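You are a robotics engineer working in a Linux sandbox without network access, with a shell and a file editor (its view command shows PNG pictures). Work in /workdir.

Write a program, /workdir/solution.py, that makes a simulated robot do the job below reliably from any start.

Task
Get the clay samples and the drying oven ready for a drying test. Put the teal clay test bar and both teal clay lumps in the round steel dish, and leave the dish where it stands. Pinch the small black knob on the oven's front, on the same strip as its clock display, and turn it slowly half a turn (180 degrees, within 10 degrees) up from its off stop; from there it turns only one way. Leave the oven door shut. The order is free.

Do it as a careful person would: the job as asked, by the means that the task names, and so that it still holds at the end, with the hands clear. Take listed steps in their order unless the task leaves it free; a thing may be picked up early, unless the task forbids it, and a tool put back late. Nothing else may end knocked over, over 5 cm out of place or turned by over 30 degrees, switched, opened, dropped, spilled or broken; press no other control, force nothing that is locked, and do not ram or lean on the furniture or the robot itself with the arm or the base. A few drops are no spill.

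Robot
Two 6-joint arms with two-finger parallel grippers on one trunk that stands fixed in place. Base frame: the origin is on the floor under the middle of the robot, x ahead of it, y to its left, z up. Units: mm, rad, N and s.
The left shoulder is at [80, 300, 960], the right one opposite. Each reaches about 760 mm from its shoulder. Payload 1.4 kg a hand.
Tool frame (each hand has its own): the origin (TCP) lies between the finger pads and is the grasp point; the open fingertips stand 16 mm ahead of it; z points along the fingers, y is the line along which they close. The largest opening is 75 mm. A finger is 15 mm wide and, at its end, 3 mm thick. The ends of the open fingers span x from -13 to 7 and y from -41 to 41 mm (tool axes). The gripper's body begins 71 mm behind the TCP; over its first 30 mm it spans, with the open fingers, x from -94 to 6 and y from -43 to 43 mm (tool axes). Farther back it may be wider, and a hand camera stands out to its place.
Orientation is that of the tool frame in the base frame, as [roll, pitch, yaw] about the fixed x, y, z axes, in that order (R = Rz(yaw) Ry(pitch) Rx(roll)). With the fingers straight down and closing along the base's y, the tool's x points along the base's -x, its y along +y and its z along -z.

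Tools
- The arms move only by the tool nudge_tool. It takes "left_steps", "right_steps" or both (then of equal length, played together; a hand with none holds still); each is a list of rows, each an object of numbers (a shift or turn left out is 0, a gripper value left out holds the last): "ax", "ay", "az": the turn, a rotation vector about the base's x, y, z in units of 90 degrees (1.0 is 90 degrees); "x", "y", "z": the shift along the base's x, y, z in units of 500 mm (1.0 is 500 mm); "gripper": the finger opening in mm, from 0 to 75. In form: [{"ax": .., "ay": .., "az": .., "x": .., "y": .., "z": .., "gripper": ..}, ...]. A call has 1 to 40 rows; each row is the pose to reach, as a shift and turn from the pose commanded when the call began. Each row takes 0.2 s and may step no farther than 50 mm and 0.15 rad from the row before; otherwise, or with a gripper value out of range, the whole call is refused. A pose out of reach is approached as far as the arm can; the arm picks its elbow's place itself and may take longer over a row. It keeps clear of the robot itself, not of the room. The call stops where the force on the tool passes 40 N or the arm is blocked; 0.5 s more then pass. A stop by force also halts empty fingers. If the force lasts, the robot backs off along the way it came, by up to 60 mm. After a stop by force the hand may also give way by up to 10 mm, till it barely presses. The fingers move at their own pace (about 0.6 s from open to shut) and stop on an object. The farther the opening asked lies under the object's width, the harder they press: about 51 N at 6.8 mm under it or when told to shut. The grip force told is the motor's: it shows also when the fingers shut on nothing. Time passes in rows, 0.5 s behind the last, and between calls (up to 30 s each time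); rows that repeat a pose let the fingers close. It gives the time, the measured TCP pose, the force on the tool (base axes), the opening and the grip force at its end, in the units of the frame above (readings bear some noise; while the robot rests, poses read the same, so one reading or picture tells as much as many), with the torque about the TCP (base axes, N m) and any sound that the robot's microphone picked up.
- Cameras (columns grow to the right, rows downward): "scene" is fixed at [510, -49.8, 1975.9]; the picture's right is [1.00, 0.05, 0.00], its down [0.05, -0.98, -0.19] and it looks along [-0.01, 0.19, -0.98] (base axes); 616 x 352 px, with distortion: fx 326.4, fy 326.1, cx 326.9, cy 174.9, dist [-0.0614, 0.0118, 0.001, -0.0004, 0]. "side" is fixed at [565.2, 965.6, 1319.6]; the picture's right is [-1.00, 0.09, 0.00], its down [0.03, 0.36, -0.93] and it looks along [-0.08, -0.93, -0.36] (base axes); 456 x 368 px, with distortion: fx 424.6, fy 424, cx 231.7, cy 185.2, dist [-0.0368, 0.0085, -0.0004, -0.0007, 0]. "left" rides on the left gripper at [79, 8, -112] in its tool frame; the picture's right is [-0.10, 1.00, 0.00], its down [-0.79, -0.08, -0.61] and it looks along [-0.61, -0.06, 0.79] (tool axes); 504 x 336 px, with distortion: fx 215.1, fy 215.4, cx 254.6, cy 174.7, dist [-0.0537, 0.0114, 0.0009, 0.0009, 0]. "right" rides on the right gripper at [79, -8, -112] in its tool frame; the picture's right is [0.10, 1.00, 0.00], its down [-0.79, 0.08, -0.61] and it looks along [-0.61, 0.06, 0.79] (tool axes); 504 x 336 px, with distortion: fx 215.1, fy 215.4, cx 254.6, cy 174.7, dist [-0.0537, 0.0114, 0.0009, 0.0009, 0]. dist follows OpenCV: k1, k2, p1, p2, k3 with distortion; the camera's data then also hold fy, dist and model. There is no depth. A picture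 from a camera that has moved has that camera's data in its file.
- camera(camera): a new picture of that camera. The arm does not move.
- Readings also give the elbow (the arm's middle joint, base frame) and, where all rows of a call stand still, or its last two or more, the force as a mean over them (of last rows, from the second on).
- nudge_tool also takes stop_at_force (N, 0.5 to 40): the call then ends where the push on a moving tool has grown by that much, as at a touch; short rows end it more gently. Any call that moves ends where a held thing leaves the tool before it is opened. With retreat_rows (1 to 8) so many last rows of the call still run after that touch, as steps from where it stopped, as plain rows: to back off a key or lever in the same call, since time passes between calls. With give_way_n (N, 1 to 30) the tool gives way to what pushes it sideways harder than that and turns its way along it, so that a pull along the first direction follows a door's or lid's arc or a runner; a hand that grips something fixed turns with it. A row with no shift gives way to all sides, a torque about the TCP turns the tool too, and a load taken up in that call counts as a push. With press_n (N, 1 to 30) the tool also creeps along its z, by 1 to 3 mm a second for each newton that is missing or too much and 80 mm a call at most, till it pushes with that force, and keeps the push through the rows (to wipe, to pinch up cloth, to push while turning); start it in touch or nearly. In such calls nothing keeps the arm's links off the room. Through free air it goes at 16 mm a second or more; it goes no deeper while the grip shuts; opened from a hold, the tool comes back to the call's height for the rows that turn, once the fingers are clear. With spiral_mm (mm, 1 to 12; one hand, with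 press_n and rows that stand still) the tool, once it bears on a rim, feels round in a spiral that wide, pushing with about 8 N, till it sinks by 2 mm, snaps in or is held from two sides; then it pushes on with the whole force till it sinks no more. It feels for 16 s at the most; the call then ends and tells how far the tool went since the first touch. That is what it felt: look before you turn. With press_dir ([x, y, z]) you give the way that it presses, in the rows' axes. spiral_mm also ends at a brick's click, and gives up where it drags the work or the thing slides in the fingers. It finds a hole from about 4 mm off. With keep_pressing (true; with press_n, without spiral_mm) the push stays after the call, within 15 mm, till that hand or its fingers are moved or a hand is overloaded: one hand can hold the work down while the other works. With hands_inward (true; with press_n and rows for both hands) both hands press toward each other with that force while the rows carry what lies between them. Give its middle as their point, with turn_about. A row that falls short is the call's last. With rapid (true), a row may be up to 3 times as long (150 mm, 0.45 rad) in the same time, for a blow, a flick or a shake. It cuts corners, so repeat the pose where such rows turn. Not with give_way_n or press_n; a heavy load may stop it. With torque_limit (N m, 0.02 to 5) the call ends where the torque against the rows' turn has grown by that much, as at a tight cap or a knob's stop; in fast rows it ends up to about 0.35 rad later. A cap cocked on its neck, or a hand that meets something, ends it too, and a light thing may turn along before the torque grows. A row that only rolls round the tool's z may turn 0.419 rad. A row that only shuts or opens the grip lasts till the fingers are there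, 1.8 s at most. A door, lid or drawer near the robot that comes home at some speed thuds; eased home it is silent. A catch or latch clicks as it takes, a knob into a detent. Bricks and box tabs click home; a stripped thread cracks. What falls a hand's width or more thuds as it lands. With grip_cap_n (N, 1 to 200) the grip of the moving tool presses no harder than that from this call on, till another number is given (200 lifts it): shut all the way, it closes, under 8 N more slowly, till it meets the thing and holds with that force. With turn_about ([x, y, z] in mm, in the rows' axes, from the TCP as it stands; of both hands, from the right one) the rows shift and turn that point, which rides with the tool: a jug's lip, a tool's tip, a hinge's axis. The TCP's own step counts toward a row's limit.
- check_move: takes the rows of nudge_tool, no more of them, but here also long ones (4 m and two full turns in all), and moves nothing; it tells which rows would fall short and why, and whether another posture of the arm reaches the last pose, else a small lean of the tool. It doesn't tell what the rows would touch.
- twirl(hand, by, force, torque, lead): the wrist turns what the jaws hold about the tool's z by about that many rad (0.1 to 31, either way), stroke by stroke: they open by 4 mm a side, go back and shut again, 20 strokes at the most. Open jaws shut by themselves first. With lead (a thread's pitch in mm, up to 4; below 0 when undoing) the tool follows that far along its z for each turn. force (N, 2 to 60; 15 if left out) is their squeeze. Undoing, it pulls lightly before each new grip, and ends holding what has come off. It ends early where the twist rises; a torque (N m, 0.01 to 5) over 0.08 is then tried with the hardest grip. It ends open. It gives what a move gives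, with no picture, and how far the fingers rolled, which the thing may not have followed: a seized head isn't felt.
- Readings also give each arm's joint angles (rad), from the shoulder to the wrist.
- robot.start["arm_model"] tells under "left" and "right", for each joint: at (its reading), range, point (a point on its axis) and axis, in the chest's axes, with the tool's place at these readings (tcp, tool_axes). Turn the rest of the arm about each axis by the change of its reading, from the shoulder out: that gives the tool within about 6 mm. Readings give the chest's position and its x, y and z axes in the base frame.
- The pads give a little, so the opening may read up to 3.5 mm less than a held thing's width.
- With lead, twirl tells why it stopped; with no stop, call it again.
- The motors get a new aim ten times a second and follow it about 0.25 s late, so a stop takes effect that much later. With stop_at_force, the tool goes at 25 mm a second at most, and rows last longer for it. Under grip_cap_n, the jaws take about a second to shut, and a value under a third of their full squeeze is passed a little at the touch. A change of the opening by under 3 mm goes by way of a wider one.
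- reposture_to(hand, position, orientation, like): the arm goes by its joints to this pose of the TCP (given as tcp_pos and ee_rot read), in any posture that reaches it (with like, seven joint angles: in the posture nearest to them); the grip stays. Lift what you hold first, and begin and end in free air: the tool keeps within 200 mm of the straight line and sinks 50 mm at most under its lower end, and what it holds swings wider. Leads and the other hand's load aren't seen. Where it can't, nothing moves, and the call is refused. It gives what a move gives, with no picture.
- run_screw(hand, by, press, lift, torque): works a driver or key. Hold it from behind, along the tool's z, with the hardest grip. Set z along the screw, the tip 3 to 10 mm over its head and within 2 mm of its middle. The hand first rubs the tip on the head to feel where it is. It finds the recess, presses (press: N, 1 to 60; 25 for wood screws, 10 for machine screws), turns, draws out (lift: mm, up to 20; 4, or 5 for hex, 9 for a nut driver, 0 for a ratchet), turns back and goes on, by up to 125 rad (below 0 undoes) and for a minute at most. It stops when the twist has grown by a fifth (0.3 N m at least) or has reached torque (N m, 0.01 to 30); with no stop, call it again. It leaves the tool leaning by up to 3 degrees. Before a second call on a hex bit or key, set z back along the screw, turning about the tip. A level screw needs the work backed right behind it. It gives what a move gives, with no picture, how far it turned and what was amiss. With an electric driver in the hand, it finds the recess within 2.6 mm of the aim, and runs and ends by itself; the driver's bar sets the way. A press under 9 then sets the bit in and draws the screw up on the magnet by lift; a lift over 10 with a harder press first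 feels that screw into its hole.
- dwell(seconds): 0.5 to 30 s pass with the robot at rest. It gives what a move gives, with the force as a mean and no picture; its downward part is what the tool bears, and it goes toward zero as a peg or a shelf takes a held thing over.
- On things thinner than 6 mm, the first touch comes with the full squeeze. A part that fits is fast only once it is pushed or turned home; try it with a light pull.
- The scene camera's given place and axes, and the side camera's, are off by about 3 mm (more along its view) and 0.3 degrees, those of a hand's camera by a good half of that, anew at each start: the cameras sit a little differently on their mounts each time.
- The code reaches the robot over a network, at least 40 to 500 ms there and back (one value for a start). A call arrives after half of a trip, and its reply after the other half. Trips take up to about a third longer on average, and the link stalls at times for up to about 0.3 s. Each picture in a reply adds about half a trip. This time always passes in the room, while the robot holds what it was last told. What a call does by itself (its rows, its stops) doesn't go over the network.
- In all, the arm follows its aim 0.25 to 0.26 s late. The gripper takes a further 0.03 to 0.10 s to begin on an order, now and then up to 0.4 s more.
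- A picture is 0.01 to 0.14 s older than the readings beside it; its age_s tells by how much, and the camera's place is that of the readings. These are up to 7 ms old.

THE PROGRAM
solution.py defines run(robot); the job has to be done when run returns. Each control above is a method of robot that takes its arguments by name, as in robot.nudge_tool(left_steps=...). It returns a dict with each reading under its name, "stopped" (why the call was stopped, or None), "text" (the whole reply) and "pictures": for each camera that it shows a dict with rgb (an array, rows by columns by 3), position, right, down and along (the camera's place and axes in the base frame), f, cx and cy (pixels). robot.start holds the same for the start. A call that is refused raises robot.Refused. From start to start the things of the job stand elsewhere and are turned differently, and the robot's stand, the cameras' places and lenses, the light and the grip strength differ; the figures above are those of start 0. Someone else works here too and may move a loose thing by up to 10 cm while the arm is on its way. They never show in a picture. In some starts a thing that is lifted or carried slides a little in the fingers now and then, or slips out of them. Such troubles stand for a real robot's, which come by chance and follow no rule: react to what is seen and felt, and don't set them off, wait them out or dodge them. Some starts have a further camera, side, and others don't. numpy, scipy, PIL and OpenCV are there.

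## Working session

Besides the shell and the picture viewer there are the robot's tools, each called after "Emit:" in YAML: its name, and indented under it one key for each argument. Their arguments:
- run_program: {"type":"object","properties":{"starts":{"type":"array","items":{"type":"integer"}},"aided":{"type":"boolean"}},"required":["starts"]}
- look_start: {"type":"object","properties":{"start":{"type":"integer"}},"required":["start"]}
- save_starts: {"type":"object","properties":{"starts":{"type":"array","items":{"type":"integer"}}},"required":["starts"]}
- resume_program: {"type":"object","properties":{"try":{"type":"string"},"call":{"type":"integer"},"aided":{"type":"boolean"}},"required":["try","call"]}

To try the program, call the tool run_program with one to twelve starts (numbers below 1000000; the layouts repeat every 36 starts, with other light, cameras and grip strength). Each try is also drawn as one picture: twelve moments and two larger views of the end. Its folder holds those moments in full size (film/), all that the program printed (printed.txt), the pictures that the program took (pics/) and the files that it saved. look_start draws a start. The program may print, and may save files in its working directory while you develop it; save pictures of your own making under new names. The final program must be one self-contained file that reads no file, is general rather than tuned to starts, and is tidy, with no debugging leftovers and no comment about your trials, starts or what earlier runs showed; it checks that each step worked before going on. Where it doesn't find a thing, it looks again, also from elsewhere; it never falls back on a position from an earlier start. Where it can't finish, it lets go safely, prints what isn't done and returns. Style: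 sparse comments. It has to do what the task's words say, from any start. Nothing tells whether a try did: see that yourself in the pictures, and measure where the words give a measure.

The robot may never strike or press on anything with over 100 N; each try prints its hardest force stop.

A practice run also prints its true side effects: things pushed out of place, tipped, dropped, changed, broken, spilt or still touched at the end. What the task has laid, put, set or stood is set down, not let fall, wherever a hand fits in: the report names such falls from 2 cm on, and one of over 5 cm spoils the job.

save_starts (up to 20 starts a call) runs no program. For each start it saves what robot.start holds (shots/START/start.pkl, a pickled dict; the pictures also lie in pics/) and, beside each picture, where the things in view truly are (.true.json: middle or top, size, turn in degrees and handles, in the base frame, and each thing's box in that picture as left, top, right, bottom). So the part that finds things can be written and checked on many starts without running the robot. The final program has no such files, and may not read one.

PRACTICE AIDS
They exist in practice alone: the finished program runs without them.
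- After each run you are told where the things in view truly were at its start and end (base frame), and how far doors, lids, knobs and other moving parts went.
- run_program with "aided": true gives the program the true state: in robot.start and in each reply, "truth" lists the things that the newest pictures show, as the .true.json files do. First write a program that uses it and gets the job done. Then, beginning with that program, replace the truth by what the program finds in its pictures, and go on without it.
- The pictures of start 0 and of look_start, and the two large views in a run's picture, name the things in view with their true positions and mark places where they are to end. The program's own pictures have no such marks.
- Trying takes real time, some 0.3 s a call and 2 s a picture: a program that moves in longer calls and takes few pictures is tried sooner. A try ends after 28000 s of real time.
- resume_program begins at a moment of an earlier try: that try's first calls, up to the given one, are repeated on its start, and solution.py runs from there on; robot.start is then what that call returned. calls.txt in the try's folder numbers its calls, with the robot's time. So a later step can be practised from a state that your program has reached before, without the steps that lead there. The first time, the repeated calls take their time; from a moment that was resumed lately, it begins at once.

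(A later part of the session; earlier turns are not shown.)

Emit:
run_program:
  starts: [264,265,266,267,268,269,270,271,272,273,274,275]

```text
start 264: the program ran to its end; ended at 293 s after 178 calls; force stops 0; side effects: none; picture: runs/039_start264/film.png
truly, at the start (base frame, mm): clay test bar middle [600.0, -23.0, 912.0], turned 53.0 degrees; steel parts dish middle [566.0, -260.0, 921.0], turned 169.0 degrees; clay lump middle [605.0, 99.0, 909.0], turned 46.0 degrees; clay lump middle [592.0, 243.0, 910.0], turned -75.0 degrees; drying oven heat dial middle [704.0, -240.0, 972.0], turned to 0.0 degrees (shut 0.0, open 270.0); bench scale tare button middle [776.0, 420.0, 964.0], slid to -0.0 (shut 0.0, open 2.0)
truly, at the end (base frame, mm): clay test bar middle [584.0, -272.0, 926.0], turned 57.0 degrees; steel parts dish middle [566.0, -260.0, 921.0], turned 169.0 degrees; clay lump middle [560.0, -240.0, 924.0], turned -67.0 degrees; clay lump middle [524.0, -270.0, 924.0], turned -113.0 degrees; drying oven heat dial middle [704.0, -240.0, 972.0], turned to 180.2 degrees (shut 0.0, open 270.0); bench scale tare button middle [776.0, 420.0, 964.0], slid to -0.0 (shut 0.0, open 2.0); drying oven door middle [721.0, -83.0, 1255.0], turned to 0.0 degrees (shut 0.0, open 110.0)
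truly, parts that move: drying oven heat dial turns from 0 (shut) to 270 (open) degrees: 0 at the start, 0 to 180.2 on the way, 180.2 at the end; bench scale tare button slides from 0 (shut) to 2 (open) mm: -0 at the start, -0 to -0 on the way, -0 at the end; drying oven door turns from 0 (shut) to 110 (open) degrees: 0 at the start, 0 to 0 on the way, 0 at the end

start 265: the program ran to its end; ended at 400 s after 243 calls; force stops 0; side effects: none; picture: runs/039_start265/film.png
truly, at the start (base frame, mm): clay test bar middle [567.0, 109.0, 912.0], turned 178.0 degrees; steel parts dish middle [574.0, -164.0, 921.0], turned 150.0 degrees; clay lump middle [604.0, 29.0, 909.0], turned -29.0 degrees; clay lump middle [683.0, 295.0, 910.0], turned 130.0 degrees; drying oven heat dial middle [704.0, -240.0, 972.0], turned to 0.0 degrees (shut 0.0, open 270.0); bench scale tare button middle [776.0, 420.0, 964.0], slid to -0.0 (shut 0.0, open 2.0)
truly, at the end (base frame, mm): clay test bar middle [574.0, -168.0, 926.0], turned -167.0 degrees; steel parts dish middle [573.0, -163.0, 921.0], turned 148.0 degrees; clay lump middle [586.0, -204.0, 924.0], turned -112.0 degrees; clay lump middle [570.0, -120.0, 924.0], turned 82.0 degrees; drying oven heat dial middle [704.0, -240.0, 972.0], turned to 180.0 degrees (shut 0.0, open 270.0); bench scale tare button middle [776.0, 420.0, 964.0], slid to -0.0 (shut 0.0, open 2.0); drying oven door middle [721.0, -83.0, 1255.0], turned to 0.0 degrees (shut 0.0, open 110.0)
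truly, parts that move: drying oven heat dial turns from 0 (shut) to 270 (open) degrees: 0 at the start, 0 to 180 on the way, 180 at the end; bench scale tare button slides from 0 (shut) to 2 (open) mm: -0 at the start, -0 to -0 on the way, -0 at the end; drying oven door turns from 0 (shut) to 110 (open) degrees: 0 at the start, 0 to 0 on the way, 0 at the end
Setback: the right hand has lost its load.
Setback: the second lump cannot be set down.

start 266: the program ran to its end; ended at 370 s after 190 calls; force stops 0; side effects: none; picture: runs/039_start266/film.png
truly, at the start (base frame, mm): clay test bar middle [514.0, -104.0, 912.0], turned 66.0 degrees; steel parts dish middle [635.0, -315.0, 921.0], turned -162.0 degrees; clay lump middle [612.0, -54.0, 909.0], turned 123.0 degrees; clay lump middle [681.0, 8.0, 910.0], turned -97.0 degrees; drying oven heat dial middle [704.0, -340.0, 972.0], turned to 0.0 degrees (shut 0.0, open 270.0); bench scale tare button middle [776.0, 320.0, 964.0], slid to -0.0 (shut 0.0, open 2.0)
truly, at the end (base frame, mm): clay test bar middle [628.0, -303.0, 926.0], turned 25.0 degrees; steel parts dish middle [636.0, -322.0, 921.0], turned -150.0 degrees; clay lump middle [635.0, -355.0, 923.0], turned 147.0 degrees; clay lump middle [671.0, -338.0, 924.0], turned -100.0 degrees; drying oven heat dial middle [704.0, -340.0, 972.0], turned to 179.9 degrees (shut 0.0, open 270.0); drying oven door middle [721.0, -183.0, 1255.0], turned to -0.0 degrees (shut 0.0, open 110.0); bench scale tare button middle [776.0, 320.0, 964.0], slid to -0.0 (shut 0.0, open 2.0)
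truly, parts that move: drying oven heat dial turns from 0 (shut) to 270 (open) degrees: 0 at the start, 0 to 179.9 on the way, 179.9 at the end; bench scale tare button slides from 0 (shut) to 2 (open) mm: -0 at the start, -0 to -0 on the way, -0 at the end; drying oven door turns from 0 (shut) to 110 (open) degrees: 0 at the start, 0 to 0 on the way, -0 at the end

start 267: the program ran to its end; ended at 278 s after 172 calls; force stops 0; side effects: none; picture: runs/039_start267/film.png
truly, at the start (base frame, mm): clay test bar middle [591.0, 152.0, 912.0], turned -149.0 degrees; steel parts dish middle [596.0, -76.0, 921.0], turned -112.0 degrees; clay lump middle [585.0, 290.0, 909.0], turned -122.0 degrees; clay lump middle [587.0, 498.0, 910.0], turned 142.0 degrees; drying oven heat dial middle [704.0, -190.0, 972.0], turned to 0.0 degrees (shut 0.0, open 270.0); bench scale tare button middle [776.0, 470.0, 964.0], slid to -0.0 (shut 0.0, open 2.0)
truly, at the end (base frame, mm): clay test bar middle [600.0, -56.0, 926.0], turned 164.0 degrees; steel parts dish middle [595.0, -76.0, 921.0], turned -105.0 degrees; clay lump middle [574.0, -101.0, 923.0], turned -132.0 degrees; clay lump middle [617.0, -106.0, 924.0], turned 114.0 degrees; drying oven heat dial middle [704.0, -190.0, 972.0], turned to 180.4 degrees (shut 0.0, open 270.0); bench scale tare button middle [776.0, 470.0, 964.0], slid to -0.0 (shut 0.0, open 2.0)
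truly, parts that move: drying oven heat dial turns from 0 (shut) to 270 (open) degrees: 0 at the start, 0 to 181.2 on the way, 180.4 at the end; bench scale tare button slides from 0 (shut) to 2 (open) mm: -0 at the start, -0 to -0 on the way, -0 at the end; drying oven door turns from 0 (shut) to 110 (open) degrees: 0 at the start, 0 to 0 on the way, 0 at the end

start 268: the program ran to its end; ended at 243 s after 156 calls; force stops 0; side effects: none; picture: runs/039_start268/film.png
truly, at the start (base frame, mm): clay test bar middle [527.0, -204.0, 912.0], turned 168.0 degrees; steel parts dish middle [639.0, -382.0, 921.0], turned 74.0 degrees; clay lump middle [681.0, -18.0, 909.0], turned 153.0 degrees; clay lump middle [598.0, 0.0, 910.0], turned -17.0 degrees; drying oven heat dial middle [704.0, -340.0, 972.0], turned to 0.0 degrees (shut 0.0, open 270.0)
truly, at the end (base frame, mm): clay test bar middle [647.0, -365.0, 926.0], turned 153.0 degrees; steel parts dish middle [639.0, -382.0, 921.0], turned 74.0 degrees; clay lump middle [657.0, -419.0, 923.0], turned 141.0 degrees; clay lump middle [615.0, -403.0, 924.0], turned -16.0 degrees; drying oven heat dial middle [704.0, -340.0, 972.0], turned to 179.6 degrees (shut 0.0, open 270.0); bench scale tare button middle [776.0, 320.0, 964.0], slid to -0.0 (shut 0.0, open 2.0); drying oven door middle [721.0, -183.0, 1255.0], turned to 0.0 degrees (shut 0.0, open 110.0)
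truly, parts that move: drying oven heat dial turns from 0 (shut) to 270 (open) degrees: 0 at the start, 0 to 179.6 on the way, 179.6 at the end; drying oven door turns from 0 (shut) to 110 (open) degrees: 0 at the start, 0 to 0 on the way, 0 at the end; bench scale tare button slides from 0 (shut) to 2 (open) mm: -0 at the start, -0 to -0 on the way, -0 at the end
Setback: the right arm was stopped (stopped in row 1 (right hand): the held thing left the tool; the commanded pose is now the measured one).

start 269: the program ran to its end; ended at 305 s after 185 calls; force stops 0; side effects: none; picture: runs/039_start269/film.png
truly, at the start (base frame, mm): clay test bar middle [566.0, 156.0, 912.0], turned -102.0 degrees; steel parts dish middle [648.0, -78.0, 921.0], turned 69.0 degrees; clay lump middle [699.0, 209.0, 909.0], turned -30.0 degrees; clay lump middle [662.0, 319.0, 910.0], turned -110.0 degrees; drying oven heat dial middle [754.0, -240.0, 972.0], turned to 0.0 degrees (shut 0.0, open 270.0)
truly, at the end (base frame, mm): clay test bar middle [667.0, -82.0, 926.0], turned -102.0 degrees; steel parts dish middle [646.0, -78.0, 921.0], turned 66.0 degrees; clay lump middle [634.0, -99.0, 929.0], turned -55.0 degrees; clay lump middle [627.0, -45.0, 924.0], turned -148.0 degrees; drying oven heat dial middle [754.0, -240.0, 972.0], turned to 179.5 degrees (shut 0.0, open 270.0)
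truly, parts that move: drying oven heat dial turns from 0 (shut) to 270 (open) degrees: 0 at the start, 0 to 179.5 on the way, 179.5 at the end; drying oven door turns from 0 (shut) to 110 (open) degrees: 0 at the start, 0 to 0 on the way, 0 at the end; bench scale tare button slides from 0 (shut) to 2 (open) mm: -0 at the start, -0 to -0 on the way, -0 at the end
Setback: the right hand has lost its load.

start 270: the program ran to its end; ended at 387 s after 220 calls; force stops 0; side effects: none; picture: runs/039_start270/film.png
truly, at the start (base frame, mm): clay test bar middle [713.0, 22.0, 912.0], turned -7.0 degrees; steel parts dish middle [671.0, -113.0, 921.0], turned 116.0 degrees; clay lump middle [601.0, 164.0, 909.0], turned -26.0 degrees; clay lump middle [618.0, 306.0, 910.0], turned -125.0 degrees; drying oven heat dial middle [754.0, -240.0, 972.0], turned to 0.0 degrees (shut 0.0, open 270.0)
truly, at the end (base frame, mm): clay test bar middle [667.0, -91.0, 926.0], turned 2.0 degrees; steel parts dish middle [668.0, -113.0, 921.0], turned 120.0 degrees; clay lump middle [648.0, -146.0, 923.0], turned -22.0 degrees; clay lump middle [689.0, -138.0, 926.0], turned -155.0 degrees; drying oven heat dial middle [754.0, -240.0, 972.0], turned to 180.0 degrees (shut 0.0, open 270.0)
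truly, parts that move: drying oven heat dial turns from 0 (shut) to 270 (open) degrees: 0 at the start, 0 to 180 on the way, 180 at the end; bench scale tare button slides from 0 (shut) to 2 (open) mm: -0 at the start, -0 to -0 on the way, -0 at the end; drying oven door turns from 0 (shut) to 110 (open) degrees: 0 at the start, 0 to 0 on the way, 0 at the end

start 271: the program ran to its end; ended at 304 s after 175 calls; force stops 0; side effects: none; picture: runs/039_start271/film.png
truly, at the start (base frame, mm): clay test bar middle [604.0, 129.0, 912.0], turned 26.0 degrees; steel parts dish middle [668.0, -82.0, 921.0], turned 126.0 degrees; clay lump middle [650.0, 241.0, 909.0], turned 39.0 degrees; clay lump middle [553.0, 319.0, 910.0], turned -51.0 degrees; drying oven heat dial middle [754.0, -290.0, 972.0], turned to 0.0 degrees (shut 0.0, open 270.0); bench scale tare button middle [826.0, 370.0, 964.0], slid to -0.0 (shut 0.0, open 2.0)
truly, at the end (base frame, mm): clay test bar middle [679.0, -91.0, 926.0], turned 40.0 degrees; steel parts dish middle [667.0, -80.0, 921.0], turned 127.0 degrees; clay lump middle [668.0, -38.0, 923.0], turned 20.0 degrees; clay lump middle [631.0, -67.0, 924.0], turned -81.0 degrees; drying oven heat dial middle [754.0, -290.0, 972.0], turned to 179.8 degrees (shut 0.0, open 270.0); bench scale tare button middle [826.0, 370.0, 964.0], slid to -0.0 (shut 0.0, open 2.0)
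truly, parts that move: drying oven heat dial turns from 0 (shut) to 270 (open) degrees: 0 at the start, 0 to 179.8 on the way, 179.8 at the end; bench scale tare button slides from 0 (shut) to 2 (open) mm: -0 at the start, -0 to -0 on the way, -0 at the end; drying oven door turns from 0 (shut) to 110 (open) degrees: 0 at the start, 0 to 0 on the way, 0 at the end

start 272: the program ran to its end; ended at 264 s after 140 calls; force stops 0; side effects: none; picture: runs/039_start272/film.png
truly, at the start (base frame, mm): clay test bar middle [623.0, -74.0, 912.0], turned -27.0 degrees; steel parts dish middle [561.0, -334.0, 921.0], turned 160.0 degrees; clay lump middle [531.0, -104.0, 909.0], turned 81.0 degrees; clay lump middle [542.0, 100.0, 910.0], turned 147.0 degrees; drying oven heat dial middle [704.0, -290.0, 972.0], turned to 0.0 degrees (shut 0.0, open 270.0)
truly, at the end (base frame, mm): clay test bar middle [565.0, -317.0, 926.0], turned -4.0 degrees; steel parts dish middle [563.0, -338.0, 921.0], turned 164.0 degrees; clay lump middle [545.0, -366.0, 923.0], turned 101.0 degrees; clay lump middle [581.0, -368.0, 924.0], turned 119.0 degrees; drying oven heat dial middle [704.0, -290.0, 972.0], turned to 180.5 degrees (shut 0.0, open 270.0); bench scale tare button middle [776.0, 370.0, 964.0], slid to -0.0 (shut 0.0, open 2.0); drying oven door middle [721.0, -133.0, 1255.0], turned to 0.0 degrees (shut 0.0, open 110.0)
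truly, parts that move: drying oven heat dial turns from 0 (shut) to 270 (open) degrees: 0 at the start, 0 to 180.5 on the way, 180.5 at the end; drying oven door turns from 0 (shut) to 110 (open) degrees: 0 at the start, 0 to 0 on the way, 0 at the end; bench scale tare button slides from 0 (shut) to 2 (open) mm: -0 at the start, -0 to -0 on the way, -0 at the end

start 273: the program ran to its end; ended at 341 s after 201 calls; force stops 0; side effects: none; picture: runs/039_start273/film.png
truly, at the start (base frame, mm): clay test bar middle [602.0, 5.0, 912.0], turned 27.0 degrees; steel parts dish middle [625.0, -201.0, 921.0], turned -25.0 degrees; clay lump middle [549.0, 159.0, 909.0], turned 6.0 degrees; clay lump middle [678.0, 114.0, 910.0], turned 25.0 degrees; drying oven heat dial middle [704.0, -290.0, 972.0], turned to 0.0 degrees (shut 0.0, open 270.0); bench scale tare button middle [776.0, 370.0, 964.0], slid to -0.0 (shut 0.0, open 2.0)
truly, at the end (base frame, mm): clay test bar middle [615.0, -196.0, 926.0], turned -10.0 degrees; steel parts dish middle [622.0, -202.0, 921.0], turned -20.0 degrees; clay lump middle [618.0, -158.0, 923.0], turned 18.0 degrees; clay lump middle [625.0, -237.0, 924.0], turned 73.0 degrees; drying oven heat dial middle [704.0, -290.0, 972.0], turned to 179.5 degrees (shut 0.0, open 270.0); bench scale tare button middle [776.0, 370.0, 964.0], slid to -0.0 (shut 0.0, open 2.0); drying oven door middle [721.0, -133.0, 1255.0], turned to 0.0 degrees (shut 0.0, open 110.0)
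truly, parts that move: drying oven heat dial turns from 0 (shut) to 270 (open) degrees: 0 at the start, 0 to 179.5 on the way, 179.5 at the end; bench scale tare button slides from 0 (shut) to 2 (open) mm: -0 at the start, -0 to -0 on the way, -0 at the end; drying oven door turns from 0 (shut) to 110 (open) degrees: 0 at the start, 0 to 0 on the way, 0 at the end
Setback: the right hand has lost its load.
Setback: the second lump slides in the fingers.

start 274: the program ran to its end; ended at 325 s after 195 calls; force stops 0; side effects: none; picture: runs/039_start274/film.png
truly, at the start (base frame, mm): clay test bar middle [598.0, 68.0, 912.0], turned -136.0 degrees; steel parts dish middle [668.0, -108.0, 921.0], turned 101.0 degrees; clay lump middle [677.0, 228.0, 909.0], turned -13.0 degrees; clay lump middle [619.0, 308.0, 910.0], turned 38.0 degrees; drying oven heat dial middle [754.0, -290.0, 972.0], turned to 0.0 degrees (shut 0.0, open 270.0); bench scale tare button middle [826.0, 370.0, 964.0], slid to -0.0 (shut 0.0, open 2.0)
truly, at the end (base frame, mm): clay test bar middle [675.0, -127.0, 926.0], turned -155.0 degrees; steel parts dish middle [667.0, -109.0, 921.0], turned 99.0 degrees; clay lump middle [625.0, -98.0, 923.0], turned -26.0 degrees; clay lump middle [664.0, -83.0, 924.0], turned 10.0 degrees; drying oven heat dial middle [754.0, -290.0, 972.0], turned to 179.6 degrees (shut 0.0, open 270.0); drying oven door middle [771.0, -133.0, 1255.0], turned to 0.0 degrees (shut 0.0, open 110.0)
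truly, parts that move: drying oven heat dial turns from 0 (shut) to 270 (open) degrees: 0 at the start, 0 to 179.6 on the way, 179.6 at the end; bench scale tare button slides from 0 (shut) to 2 (open) mm: -0 at the start, -0 to -0 on the way, -0 at the end; drying oven door turns from 0 (shut) to 110 (open) degrees: 0 at the start, 0 to 0 on the way, 0 at the end

start 275: the program ran to its end; ended at 352 s after 206 calls; force stops 0; side effects: none; picture: runs/039_start275/film.png
truly, at the start (base frame, mm): clay test bar middle [632.0, 134.0, 912.0], turned 176.0 degrees; steel parts dish middle [596.0, -81.0, 921.0], turned -167.0 degrees; clay lump middle [616.0, 193.0, 909.0], turned 76.0 degrees; clay lump middle [648.0, 386.0, 910.0], turned -129.0 degrees; drying oven heat dial middle [704.0, -190.0, 972.0], turned to 0.0 degrees (shut 0.0, open 270.0); bench scale tare button middle [776.0, 470.0, 964.0], slid to -0.0 (shut 0.0, open 2.0)
truly, at the end (base frame, mm): clay test bar middle [603.0, -68.0, 926.0], turned 131.0 degrees; steel parts dish middle [592.0, -81.0, 921.0], turned -162.0 degrees; clay lump middle [575.0, -112.0, 923.0], turned 61.0 degrees; clay lump middle [554.0, -75.0, 924.0], turned -144.0 degrees; drying oven heat dial middle [704.0, -190.0, 972.0], turned to 179.3 degrees (shut 0.0, open 270.0); bench scale tare button middle [776.0, 470.0, 964.0], slid to -0.0 (shut 0.0, open 2.0)
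truly, parts that move: drying oven heat dial turns from 0 (shut) to 270 (open) degrees: 0 at the start, 0 to 179.3 on the way, 179.3 at the end; bench scale tare button slides from 0 (shut) to 2 (open) mm: -0 at the start, -0 to -0 on the way, -0 at the end; drying oven door turns from 0 (shut) to 110 (open) degrees: 0 at the start, 0 to 0 on the way, 0 at the end
Setback: the first lump cannot be set down.
```

View /workdir/runs/039_start269/film.png

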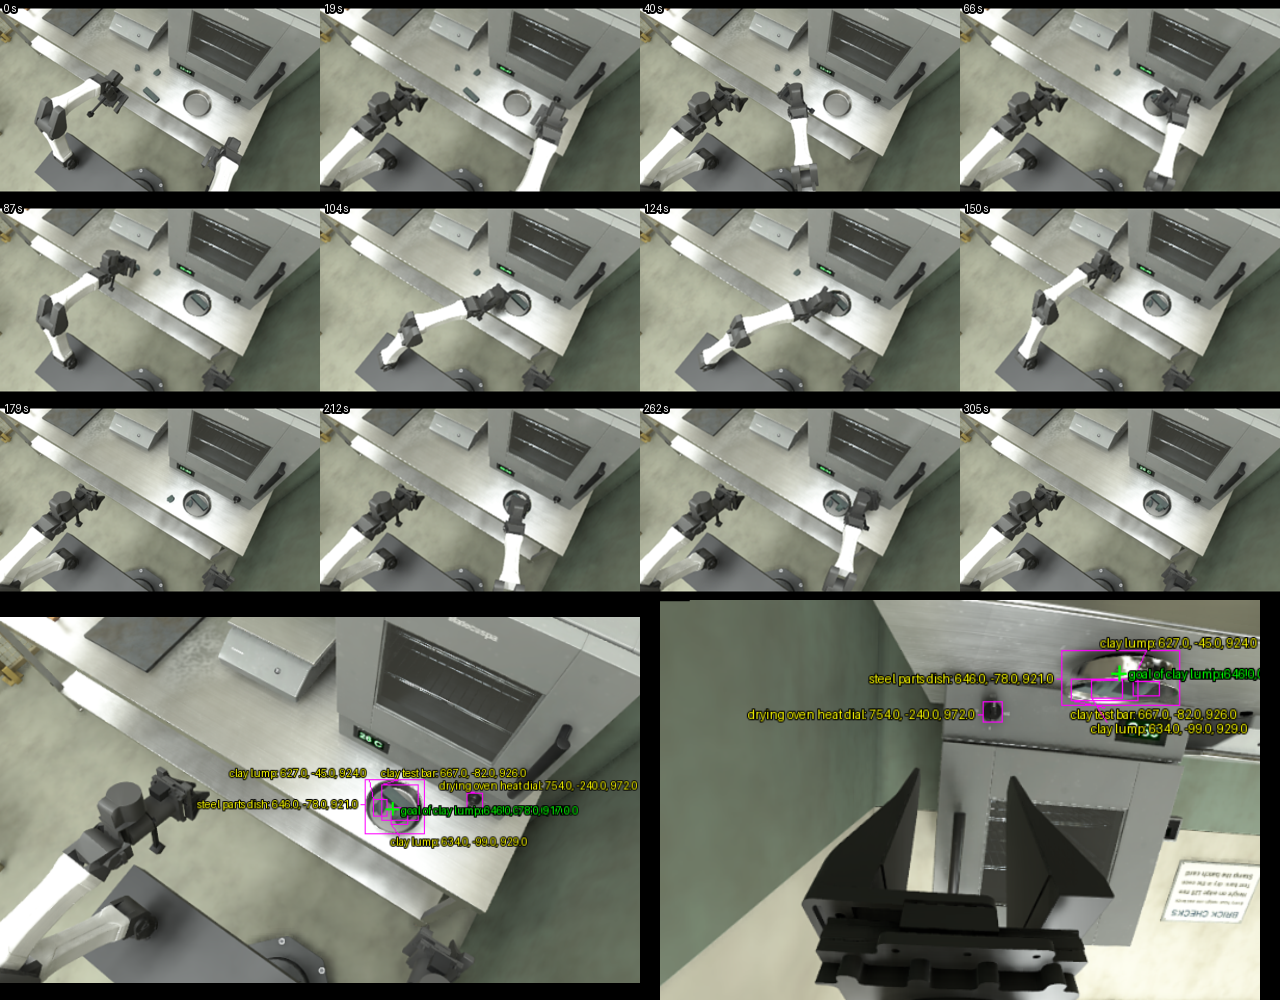

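Emit:
run_program:
  starts: [312,313,314,315,316,317,318,319,320,321,322,323]

```text
start 312: the program ran to its end; ended at 346 s after 178 calls; force stops 0; side effects: none; picture: runs/040_start312/film.png
truly, at the start (base frame, mm): clay test bar middle [673.0, -1.0, 912.0], turned -150.0 degrees; steel parts dish middle [684.0, -216.0, 921.0], turned 75.0 degrees; clay lump middle [565.0, 168.0, 909.0], turned -31.0 degrees; clay lump middle [662.0, 250.0, 910.0], turned -44.0 degrees; drying oven heat dial middle [754.0, -240.0, 972.0], turned to 0.0 degrees (shut 0.0, open 270.0)
truly, at the end (base frame, mm): clay test bar middle [689.0, -232.0, 926.0], turned -156.0 degrees; steel parts dish middle [680.0, -214.0, 921.0], turned 70.0 degrees; clay lump middle [644.0, -190.0, 923.0], turned -104.0 degrees; clay lump middle [677.0, -180.0, 924.0], turned -72.0 degrees; drying oven heat dial middle [754.0, -240.0, 972.0], turned to 179.3 degrees (shut 0.0, open 270.0)
truly, parts that move: drying oven heat dial turns from 0 (shut) to 270 (open) degrees: 0 at the start, 0 to 179.3 on the way, 179.3 at the end; drying oven door turns from 0 (shut) to 110 (open) degrees: 0 at the start, 0 to 0 on the way, 0 at the end; bench scale tare button slides from 0 (shut) to 2 (open) mm: -0 at the start, -0 to -0 on the way, -0 at the end

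start 313: the program ran to its end; ended at 596 s after 345 calls; force stops 0; side effects: none; picture: runs/040_start313/film.png
truly, at the start (base frame, mm): clay test bar middle [567.0, 80.0, 912.0], turned -165.0 degrees; steel parts dish middle [613.0, -134.0, 921.0], turned 163.0 degrees; clay lump middle [646.0, 158.0, 909.0], turned 151.0 degrees; clay lump middle [599.0, 301.0, 910.0], turned -157.0 degrees; drying oven heat dial middle [704.0, -190.0, 972.0], turned to 0.0 degrees (shut 0.0, open 270.0); bench scale tare button middle [776.0, 470.0, 964.0], slid to -0.0 (shut 0.0, open 2.0)
truly, at the end (base frame, mm): clay test bar middle [608.0, -114.0, 926.0], turned -167.0 degrees; steel parts dish middle [613.0, -134.0, 921.0], turned 163.0 degrees; clay lump middle [591.0, -165.0, 923.0], turned 144.0 degrees; clay lump middle [629.0, -160.0, 924.0], turned -136.0 degrees; drying oven heat dial middle [704.0, -190.0, 972.0], turned to 180.5 degrees (shut 0.0, open 270.0); bench scale tare button middle [776.0, 470.0, 964.0], slid to -0.0 (shut 0.0, open 2.0)
truly, parts that move: drying oven heat dial turns from 0 (shut) to 270 (open) degrees: 0 at the start, 0 to 180.5 on the way, 180.5 at the end; bench scale tare button slides from 0 (shut) to 2 (open) mm: -0 at the start, -0 to -0 on the way, -0 at the end; drying oven door turns from 0 (shut) to 110 (open) degrees: 0 at the start, 0 to 0 on the way, 0 at the end
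Setback: the right hand has lost its load.
Setback: the left hand has lost its load.
Setback: the left arm was stopped (stopped in row 3 (left hand): the held thing left the tool; the commanded pose is now the measured one).
Setback: the left arm was stopped (stopped in row 1 (left hand): the held thing left the tool; the commanded pose is now the measured one).
Setback: the left hand has lost its load.
Setback: the left hand has lost its load.

start 314: the program ran to its end; ended at 311 s after 188 calls; force stops 0; side effects: none; picture: runs/040_start314/film.png
truly, at the start (base frame, mm): clay test bar middle [579.0, -48.0, 912.0], turned 7.0 degrees; steel parts dish middle [607.0, -292.0, 921.0], turned -78.0 degrees; clay lump middle [596.0, 23.0, 909.0], turned -11.0 degrees; clay lump middle [622.0, 227.0, 910.0], turned -103.0 degrees; drying oven heat dial middle [754.0, -290.0, 972.0], turned to 0.0 degrees (shut 0.0, open 270.0)
truly, at the end (base frame, mm): clay test bar middle [605.0, -310.0, 926.0], turned -3.0 degrees; steel parts dish middle [607.0, -290.0, 921.0], turned -76.0 degrees; clay lump middle [618.0, -252.0, 923.0], turned 7.0 degrees; clay lump middle [579.0, -266.0, 924.0], turned -179.0 degrees; drying oven heat dial middle [754.0, -290.0, 972.0], turned to 180.2 degrees (shut 0.0, open 270.0)
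truly, parts that move: drying oven heat dial turns from 0 (shut) to 270 (open) degrees: 0 at the start, 0 to 180.2 on the way, 180.2 at the end; drying oven door turns from 0 (shut) to 110 (open) degrees: 0 at the start, 0 to 0 on the way, 0 at the end; bench scale tare button slides from 0 (shut) to 2 (open) mm: -0 at the start, -0 to -0 on the way, -0 at the end

start 315: the program ran to its end; ended at 316 s after 200 calls; force stops 0; side effects: none; picture: runs/040_start315/film.png
truly, at the start (base frame, mm): clay test bar middle [634.0, -34.0, 912.0], turned -108.0 degrees; steel parts dish middle [601.0, -274.0, 921.0], turned -119.0 degrees; clay lump middle [557.0, 45.0, 909.0], turned 166.0 degrees; clay lump middle [579.0, 203.0, 910.0], turned 65.0 degrees; drying oven heat dial middle [704.0, -340.0, 972.0], turned to 0.0 degrees (shut 0.0, open 270.0); bench scale tare button middle [776.0, 320.0, 964.0], slid to -0.0 (shut 0.0, open 2.0)
truly, at the end (base frame, mm): clay test bar middle [619.0, -283.0, 926.0], turned -118.0 degrees; steel parts dish middle [601.0, -273.0, 921.0], turned -119.0 degrees; clay lump middle [576.0, -272.0, 923.0], turned 136.0 degrees; clay lump middle [592.0, -232.0, 924.0], turned 78.0 degrees; drying oven heat dial middle [704.0, -340.0, 972.0], turned to 180.7 degrees (shut 0.0, open 270.0); drying oven door middle [721.0, -183.0, 1255.0], turned to 0.0 degrees (shut 0.0, open 110.0); bench scale tare button middle [776.0, 320.0, 964.0], slid to -0.0 (shut 0.0, open 2.0)
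truly, parts that move: drying oven heat dial turns from 0 (shut) to 270 (open) degrees: 0 at the start, 0 to 180.8 on the way, 180.7 at the end; bench scale tare button slides from 0 (shut) to 2 (open) mm: -0 at the start, -0 to -0 on the way, -0 at the end; drying oven door turns from 0 (shut) to 110 (open) degrees: 0 at the start, 0 to 0 on the way, 0 at the end

start 316: the program ran to its end; ended at 318 s after 193 calls; force stops 0; side effects: none; picture: runs/040_start316/film.png
truly, at the start (base frame, mm): clay test bar middle [661.0, -125.0, 912.0], turned -6.0 degrees; steel parts dish middle [614.0, -279.0, 921.0], turned 142.0 degrees; clay lump middle [531.0, -84.0, 909.0], turned 64.0 degrees; clay lump middle [625.0, 138.0, 910.0], turned 122.0 degrees; drying oven heat dial middle [704.0, -340.0, 972.0], turned to 0.0 degrees (shut 0.0, open 270.0); bench scale tare button middle [776.0, 320.0, 964.0], slid to -0.0 (shut 0.0, open 2.0)
truly, at the end (base frame, mm): clay test bar middle [620.0, -273.0, 926.0], turned -23.0 degrees; steel parts dish middle [612.0, -280.0, 921.0], turned 146.0 degrees; clay lump middle [627.0, -239.0, 923.0], turned 154.0 degrees; clay lump middle [614.0, -312.0, 924.0], turned 135.0 degrees; drying oven heat dial middle [704.0, -340.0, 972.0], turned to 179.8 degrees (shut 0.0, open 270.0); drying oven door middle [721.0, -183.0, 1255.0], turned to 0.0 degrees (shut 0.0, open 110.0); bench scale tare button middle [776.0, 320.0, 964.0], slid to -0.0 (shut 0.0, open 2.0)
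truly, parts that move: drying oven heat dial turns from 0 (shut) to 270 (open) degrees: 0 at the start, 0 to 179.8 on the way, 179.8 at the end; bench scale tare button slides from 0 (shut) to 2 (open) mm: -0 at the start, -0 to -0 on the way, -0 at the end; drying oven door turns from 0 (shut) to 110 (open) degrees: 0 at the start, 0 to 0 on the way, 0 at the end
Setback: the right hand has lost its load.

start 317: the program ran to its end; ended at 310 s after 152 calls; force stops 0; side effects: none; picture: runs/040_start317/film.png
truly, at the start (base frame, mm): clay test bar middle [608.0, 91.0, 912.0], turned 1.0 degrees; steel parts dish middle [641.0, -53.0, 921.0], turned 167.0 degrees; clay lump middle [534.0, 150.0, 909.0], turned 42.0 degrees; clay lump middle [524.0, 341.0, 910.0], turned -24.0 degrees; drying oven heat dial middle [704.0, -190.0, 972.0], turned to 0.0 degrees (shut 0.0, open 270.0)
truly, at the end (base frame, mm): clay test bar middle [633.0, -50.0, 926.0], turned -21.0 degrees; steel parts dish middle [638.0, -53.0, 921.0], turned 172.0 degrees; clay lump middle [631.0, -89.0, 924.0], turned 12.0 degrees; clay lump middle [640.0, -12.0, 924.0], turned -62.0 degrees; drying oven heat dial middle [704.0, -190.0, 972.0], turned to 179.7 degrees (shut 0.0, open 270.0)
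truly, parts that move: drying oven heat dial turns from 0 (shut) to 270 (open) degrees: 0 at the start, 0 to 179.7 on the way, 179.7 at the end; drying oven door turns from 0 (shut) to 110 (open) degrees: 0 at the start, 0 to 0 on the way, 0 at the end; bench scale tare button slides from 0 (shut) to 2 (open) mm: -0 at the start, -0 to -0 on the way, -0 at the end
Setback: the left hand has lost its load.

start 318: the program ran to its end; ended at 728 s after 393 calls; force stops 0; side effects: none; picture: runs/040_start318/film.png
truly, at the start (base frame, mm): clay test bar middle [735.0, 87.0, 912.0], turned 87.0 degrees; steel parts dish middle [689.0, -224.0, 921.0], turned -168.0 degrees; clay lump middle [661.0, 87.0, 909.0], turned -123.0 degrees; clay lump middle [675.0, 246.0, 910.0], turned 148.0 degrees; drying oven heat dial middle [754.0, -240.0, 972.0], turned to 0.0 degrees (shut 0.0, open 270.0)
truly, at the end (base frame, mm): clay test bar middle [693.0, -205.0, 926.0], turned 164.0 degrees; steel parts dish middle [687.0, -224.0, 921.0], turned -165.0 degrees; clay lump middle [717.0, -253.0, 923.0], turned 161.0 degrees; clay lump middle [666.0, -244.0, 924.0], turned 155.0 degrees; drying oven heat dial middle [754.0, -240.0, 972.0], turned to 179.9 degrees (shut 0.0, open 270.0)
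truly, parts that move: drying oven heat dial turns from 0 (shut) to 270 (open) degrees: 0 at the start, 0 to 179.9 on the way, 179.9 at the end; bench scale tare button slides from 0 (shut) to 2 (open) mm: -0 at the start, -0 to -0 on the way, -0 at the end; drying oven door turns from 0 (shut) to 110 (open) degrees: 0 at the start, 0 to 0 on the way, 0 at the end
Setback: the right arm was stopped (stopped in row 1 (right hand): the held thing left the tool; the commanded pose is now the measured one).

start 319: the program ran to its end; ended at 388 s after 216 calls; force stops 0; side effects: none; picture: runs/040_start319/film.png
truly, at the start (base frame, mm): clay test bar middle [595.0, -72.0, 912.0], turned 157.0 degrees; steel parts dish middle [553.0, -238.0, 921.0], turned -93.0 degrees; clay lump middle [624.0, 17.0, 909.0], turned -65.0 degrees; clay lump middle [513.0, 184.0, 910.0], turned 154.0 degrees; drying oven heat dial middle [704.0, -290.0, 972.0], turned to 0.0 degrees (shut 0.0, open 270.0); bench scale tare button middle [776.0, 370.0, 964.0], slid to -0.0 (shut 0.0, open 2.0)
truly, at the end (base frame, mm): clay test bar middle [565.0, -223.0, 926.0], turned 159.0 degrees; steel parts dish middle [557.0, -242.0, 921.0], turned -93.0 degrees; clay lump middle [540.0, -260.0, 923.0], turned -47.0 degrees; clay lump middle [576.0, -274.0, 924.0], turned 85.0 degrees; drying oven heat dial middle [704.0, -290.0, 972.0], turned to 180.6 degrees (shut 0.0, open 270.0); bench scale tare button middle [776.0, 370.0, 964.0], slid to -0.0 (shut 0.0, open 2.0); drying oven door middle [721.0, -133.0, 1255.0], turned to 0.0 degrees (shut 0.0, open 110.0)
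truly, parts that move: drying oven heat dial turns from 0 (shut) to 270 (open) degrees: 0 at the start, 0 to 180.9 on the way, 180.6 at the end; bench scale tare button slides from 0 (shut) to 2 (open) mm: -0 at the start, -0 to -0 on the way, -0 at the end; drying oven door turns from 0 (shut) to 110 (open) degrees: 0 at the start, 0 to 0 on the way, 0 at the end
Setback: the first lump cannot be set down.

start 320: the program ran to its end; ended at 366 s after 229 calls; force stops 0; side effects: none; picture: runs/040_start320/film.png
truly, at the start (base frame, mm): clay test bar middle [676.0, 165.0, 912.0], turned 38.0 degrees; steel parts dish middle [588.0, -168.0, 921.0], turned -33.0 degrees; clay lump middle [516.0, 314.0, 909.0], turned 147.0 degrees; clay lump middle [660.0, 351.0, 910.0], turned 175.0 degrees; drying oven heat dial middle [704.0, -240.0, 972.0], turned to 0.0 degrees (shut 0.0, open 270.0); bench scale tare button middle [776.0, 420.0, 964.0], slid to -0.0 (shut 0.0, open 2.0)
truly, at the end (base frame, mm): clay test bar middle [579.0, -153.0, 926.0], turned 36.0 degrees; steel parts dish middle [590.0, -170.0, 921.0], turned -33.0 degrees; clay lump middle [597.0, -207.0, 923.0], turned 94.0 degrees; clay lump middle [625.0, -179.0, 924.0], turned -165.0 degrees; drying oven heat dial middle [704.0, -240.0, 972.0], turned to 180.5 degrees (shut 0.0, open 270.0); bench scale tare button middle [776.0, 420.0, 964.0], slid to -0.0 (shut 0.0, open 2.0); drying oven door middle [721.0, -83.0, 1255.0], turned to 0.0 degrees (shut 0.0, open 110.0)
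truly, parts that move: drying oven heat dial turns from 0 (shut) to 270 (open) degrees: 0 at the start, 0 to 180.8 on the way, 180.5 at the end; bench scale tare button slides from 0 (shut) to 2 (open) mm: -0 at the start, -0 to -0 on the way, -0 at the end; drying oven door turns from 0 (shut) to 110 (open) degrees: 0 at the start, 0 to 0 on the way, 0 at the end

start 321: the program ran to its end; ended at 300 s after 192 calls; force stops 0; side effects: none; picture: runs/040_start321/film.png
truly, at the start (base frame, mm): clay test bar middle [589.0, -70.0, 912.0], turned 20.0 degrees; steel parts dish middle [596.0, -317.0, 921.0], turned 74.0 degrees; clay lump middle [612.0, 162.0, 909.0], turned 45.0 degrees; clay lump middle [671.0, 84.0, 910.0], turned -62.0 degrees; drying oven heat dial middle [704.0, -240.0, 972.0], turned to 0.0 degrees (shut 0.0, open 270.0); bench scale tare button middle [776.0, 420.0, 964.0], slid to -0.0 (shut 0.0, open 2.0)
truly, at the end (base frame, mm): clay test bar middle [591.0, -302.0, 926.0], turned 10.0 degrees; steel parts dish middle [596.0, -318.0, 921.0], turned 73.0 degrees; clay lump middle [623.0, -350.0, 924.0], turned -35.0 degrees; clay lump middle [568.0, -352.0, 924.0], turned -33.0 degrees; drying oven heat dial middle [704.0, -240.0, 972.0], turned to 179.8 degrees (shut 0.0, open 270.0); bench scale tare button middle [776.0, 420.0, 964.0], slid to -0.0 (shut 0.0, open 2.0); drying oven door middle [721.0, -83.0, 1255.0], turned to 0.0 degrees (shut 0.0, open 110.0)
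truly, parts that move: drying oven heat dial turns from 0 (shut) to 270 (open) degrees: 0 at the start, 0 to 179.8 on the way, 179.8 at the end; bench scale tare button slides from 0 (shut) to 2 (open) mm: -0 at the start, -0 to -0 on the way, -0 at the end; drying oven door turns from 0 (shut) to 110 (open) degrees: 0 at the start, 0 to 0 on the way, 0 at the end

start 322: the program ran to its end; ended at 348 s after 167 calls; force stops 0; side effects: none; picture: runs/040_start322/film.png
truly, at the start (base frame, mm): clay test bar middle [575.0, 136.0, 912.0], turned 126.0 degrees; steel parts dish middle [596.0, -69.0, 921.0], turned 123.0 degrees; clay lump middle [668.0, 211.0, 909.0], turned -173.0 degrees; clay lump middle [592.0, 230.0, 910.0], turned 99.0 degrees; drying oven heat dial middle [704.0, -190.0, 972.0], turned to 0.0 degrees (shut 0.0, open 270.0); bench scale tare button middle [776.0, 470.0, 964.0], slid to -0.0 (shut 0.0, open 2.0)
truly, at the end (base frame, mm): clay test bar middle [588.0, -86.0, 926.0], turned 155.0 degrees; steel parts dish middle [597.0, -67.0, 921.0], turned 123.0 degrees; clay lump middle [585.0, -30.0, 923.0], turned 111.0 degrees; clay lump middle [622.0, -37.0, 924.0], turned 93.0 degrees; drying oven heat dial middle [704.0, -190.0, 972.0], turned to 180.1 degrees (shut 0.0, open 270.0); bench scale tare button middle [776.0, 470.0, 964.0], slid to -0.0 (shut 0.0, open 2.0)
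truly, parts that move: drying oven heat dial turns from 0 (shut) to 270 (open) degrees: 0 at the start, 0 to 181.6 on the way, 180.1 at the end; bench scale tare button slides from 0 (shut) to 2 (open) mm: -0 at the start, -0 to -0 on the way, -0 at the end; drying oven door turns from 0 (shut) to 110 (open) degrees: 0 at the start, 0 to 0 on the way, 0 at the end
Setback: the fingers missed the first lump.

start 323: the program ran to its end; ended at 420 s after 203 calls; force stops 0; side effects: none; picture: runs/040_start323/film.png
truly, at the start (base frame, mm): clay test bar middle [583.0, 63.0, 912.0], turned -129.0 degrees; steel parts dish middle [574.0, -176.0, 921.0], turned 121.0 degrees; clay lump middle [652.0, 269.0, 909.0], turned 72.0 degrees; clay lump middle [636.0, 364.0, 910.0], turned 132.0 degrees; drying oven heat dial middle [704.0, -240.0, 972.0], turned to 0.0 degrees (shut 0.0, open 270.0); bench scale tare button middle [776.0, 420.0, 964.0], slid to -0.0 (shut 0.0, open 2.0)
truly, at the end (base frame, mm): clay test bar middle [572.0, -171.0, 926.0], turned -117.0 degrees; steel parts dish middle [573.0, -174.0, 921.0], turned 124.0 degrees; clay lump middle [597.0, -201.0, 923.0], turned 13.0 degrees; clay lump middle [538.0, -166.0, 924.0], turned 94.0 degrees; drying oven heat dial middle [704.0, -240.0, 972.0], turned to 180.6 degrees (shut 0.0, open 270.0); bench scale tare button middle [776.0, 420.0, 964.0], slid to -0.0 (shut 0.0, open 2.0); drying oven door middle [721.0, -83.0, 1255.0], turned to 0.0 degrees (shut 0.0, open 110.0)
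truly, parts that move: drying oven heat dial turns from 0 (shut) to 270 (open) degrees: 0 at the start, 0 to 180.6 on the way, 180.6 at the end; bench scale tare button slides from 0 (shut) to 2 (open) mm: -0 at the start, -0 to -0 on the way, -0 at the end; drying oven door turns from 0 (shut) to 110 (open) degrees: 0 at the start, 0 to 0 on the way, 0 at the end
```

```bash
cd /workdir && ls runs/040_start313 && md5sum solution.py runs/039_start264/solution.py runs/040_start323/solution.py 2>&1; grep -c "truth\|pickle\|open(" solution.py; for d in runs/039_* runs/040_*; do n=$(grep -c "lost its load\|left the tool" $d/printed.txt); o=$(grep -v "lost its load\|left the tool" $d/printed.txt | grep "Setback\|Not done" | cut -c1-60 | tr '\n' ' '); [ "$n$o" != "0" ] && echo "$d slips=$n $o"; done; grep -l "Not done" runs/039_*/printed.txt runs/040_*/printed.txt
```

```text
calls.txt
film
film.png
pics
printed.txt
solution.py
320cfb133d05a8350959e8156e4d40a7  solution.py
320cfb133d05a8350959e8156e4d40a7  runs/039_start264/solution.py
320cfb133d05a8350959e8156e4d40a7  runs/040_start323/solution.py
0
runs/039_start265 slips=1 Setback: the second lump cannot be set down. 
runs/039_start268 slips=1 
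runs/039_start269 slips=1 
runs/039_start273 slips=1 Setback: the second lump slides in the fingers. 
runs/039_start275 slips=0 Setback: the first lump cannot be set down. 
runs/040_start313 slips=6 
runs/040_start316 slips=1 
runs/040_start317 slips=1 
runs/040_start318 slips=1 
runs/040_start319 slips=0 Setback: the first lump cannot be set down. 
runs/040_start322 slips=0 Setback: the fingers missed the first lump. 
```

View /workdir/runs/040_start313/film.png

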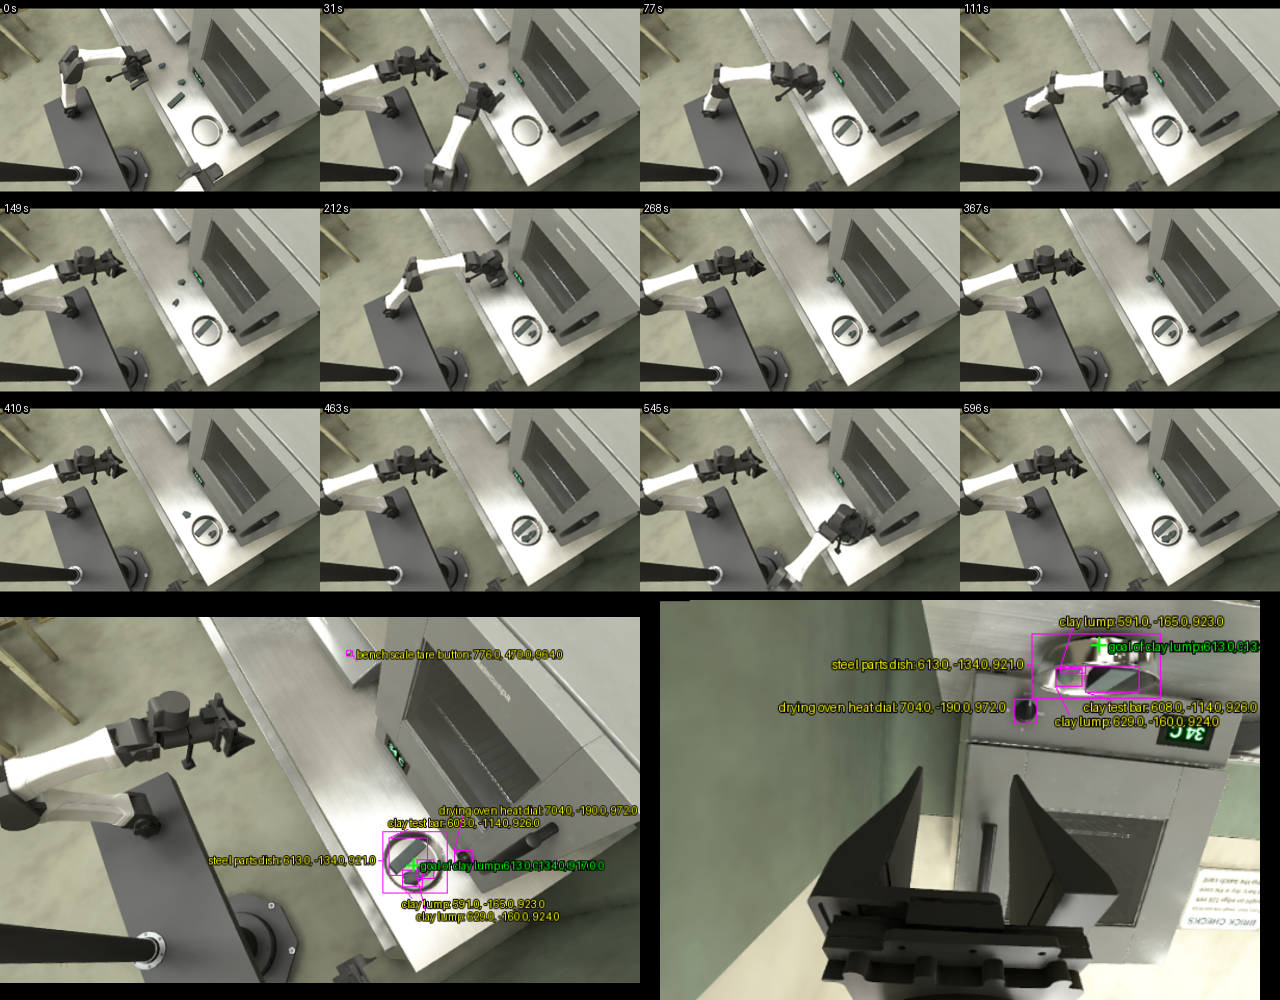

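View /workdir/runs/040_start318/film.png

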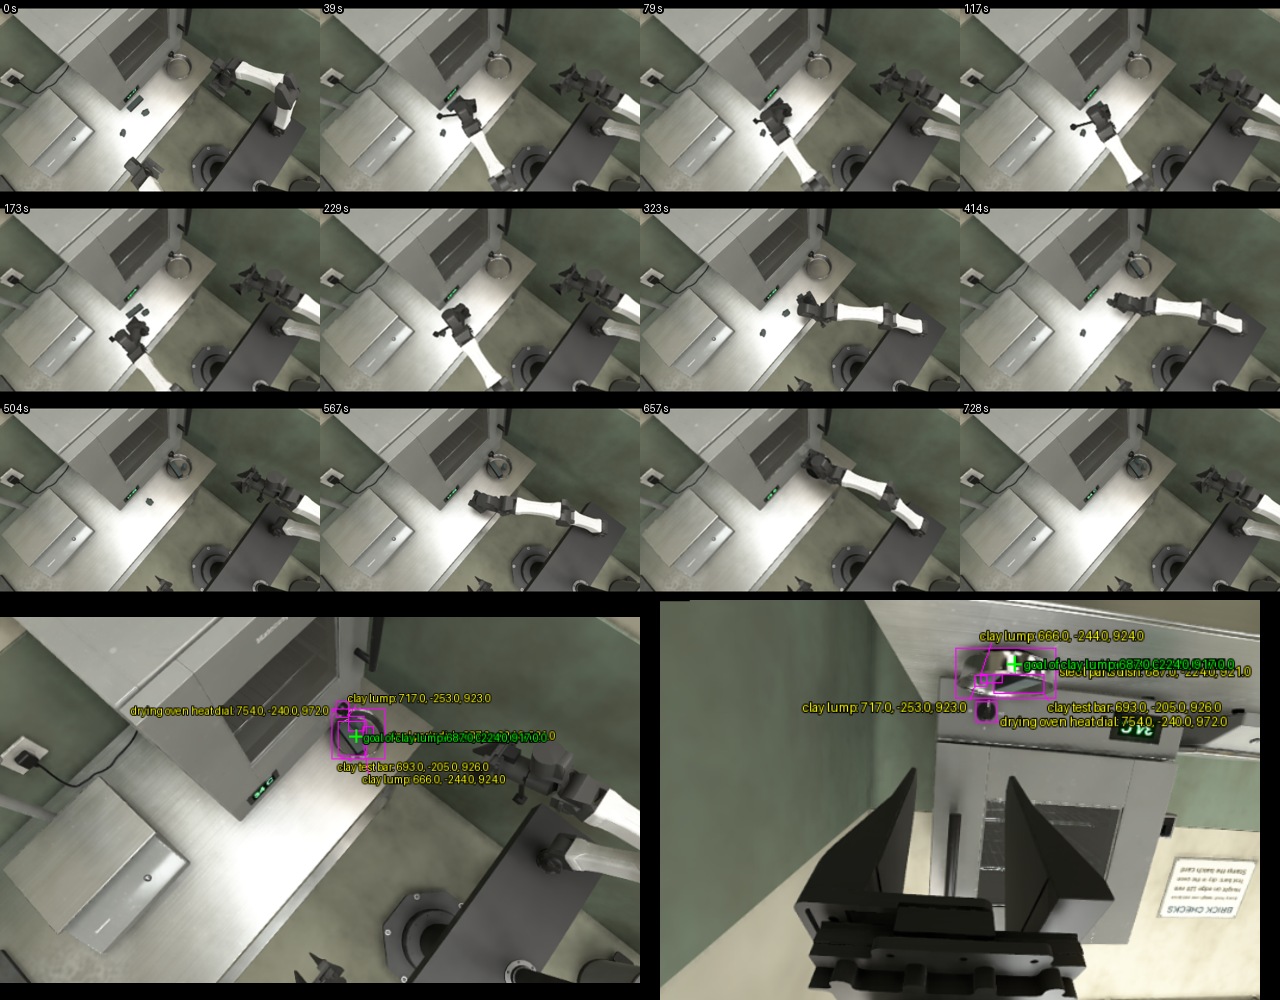

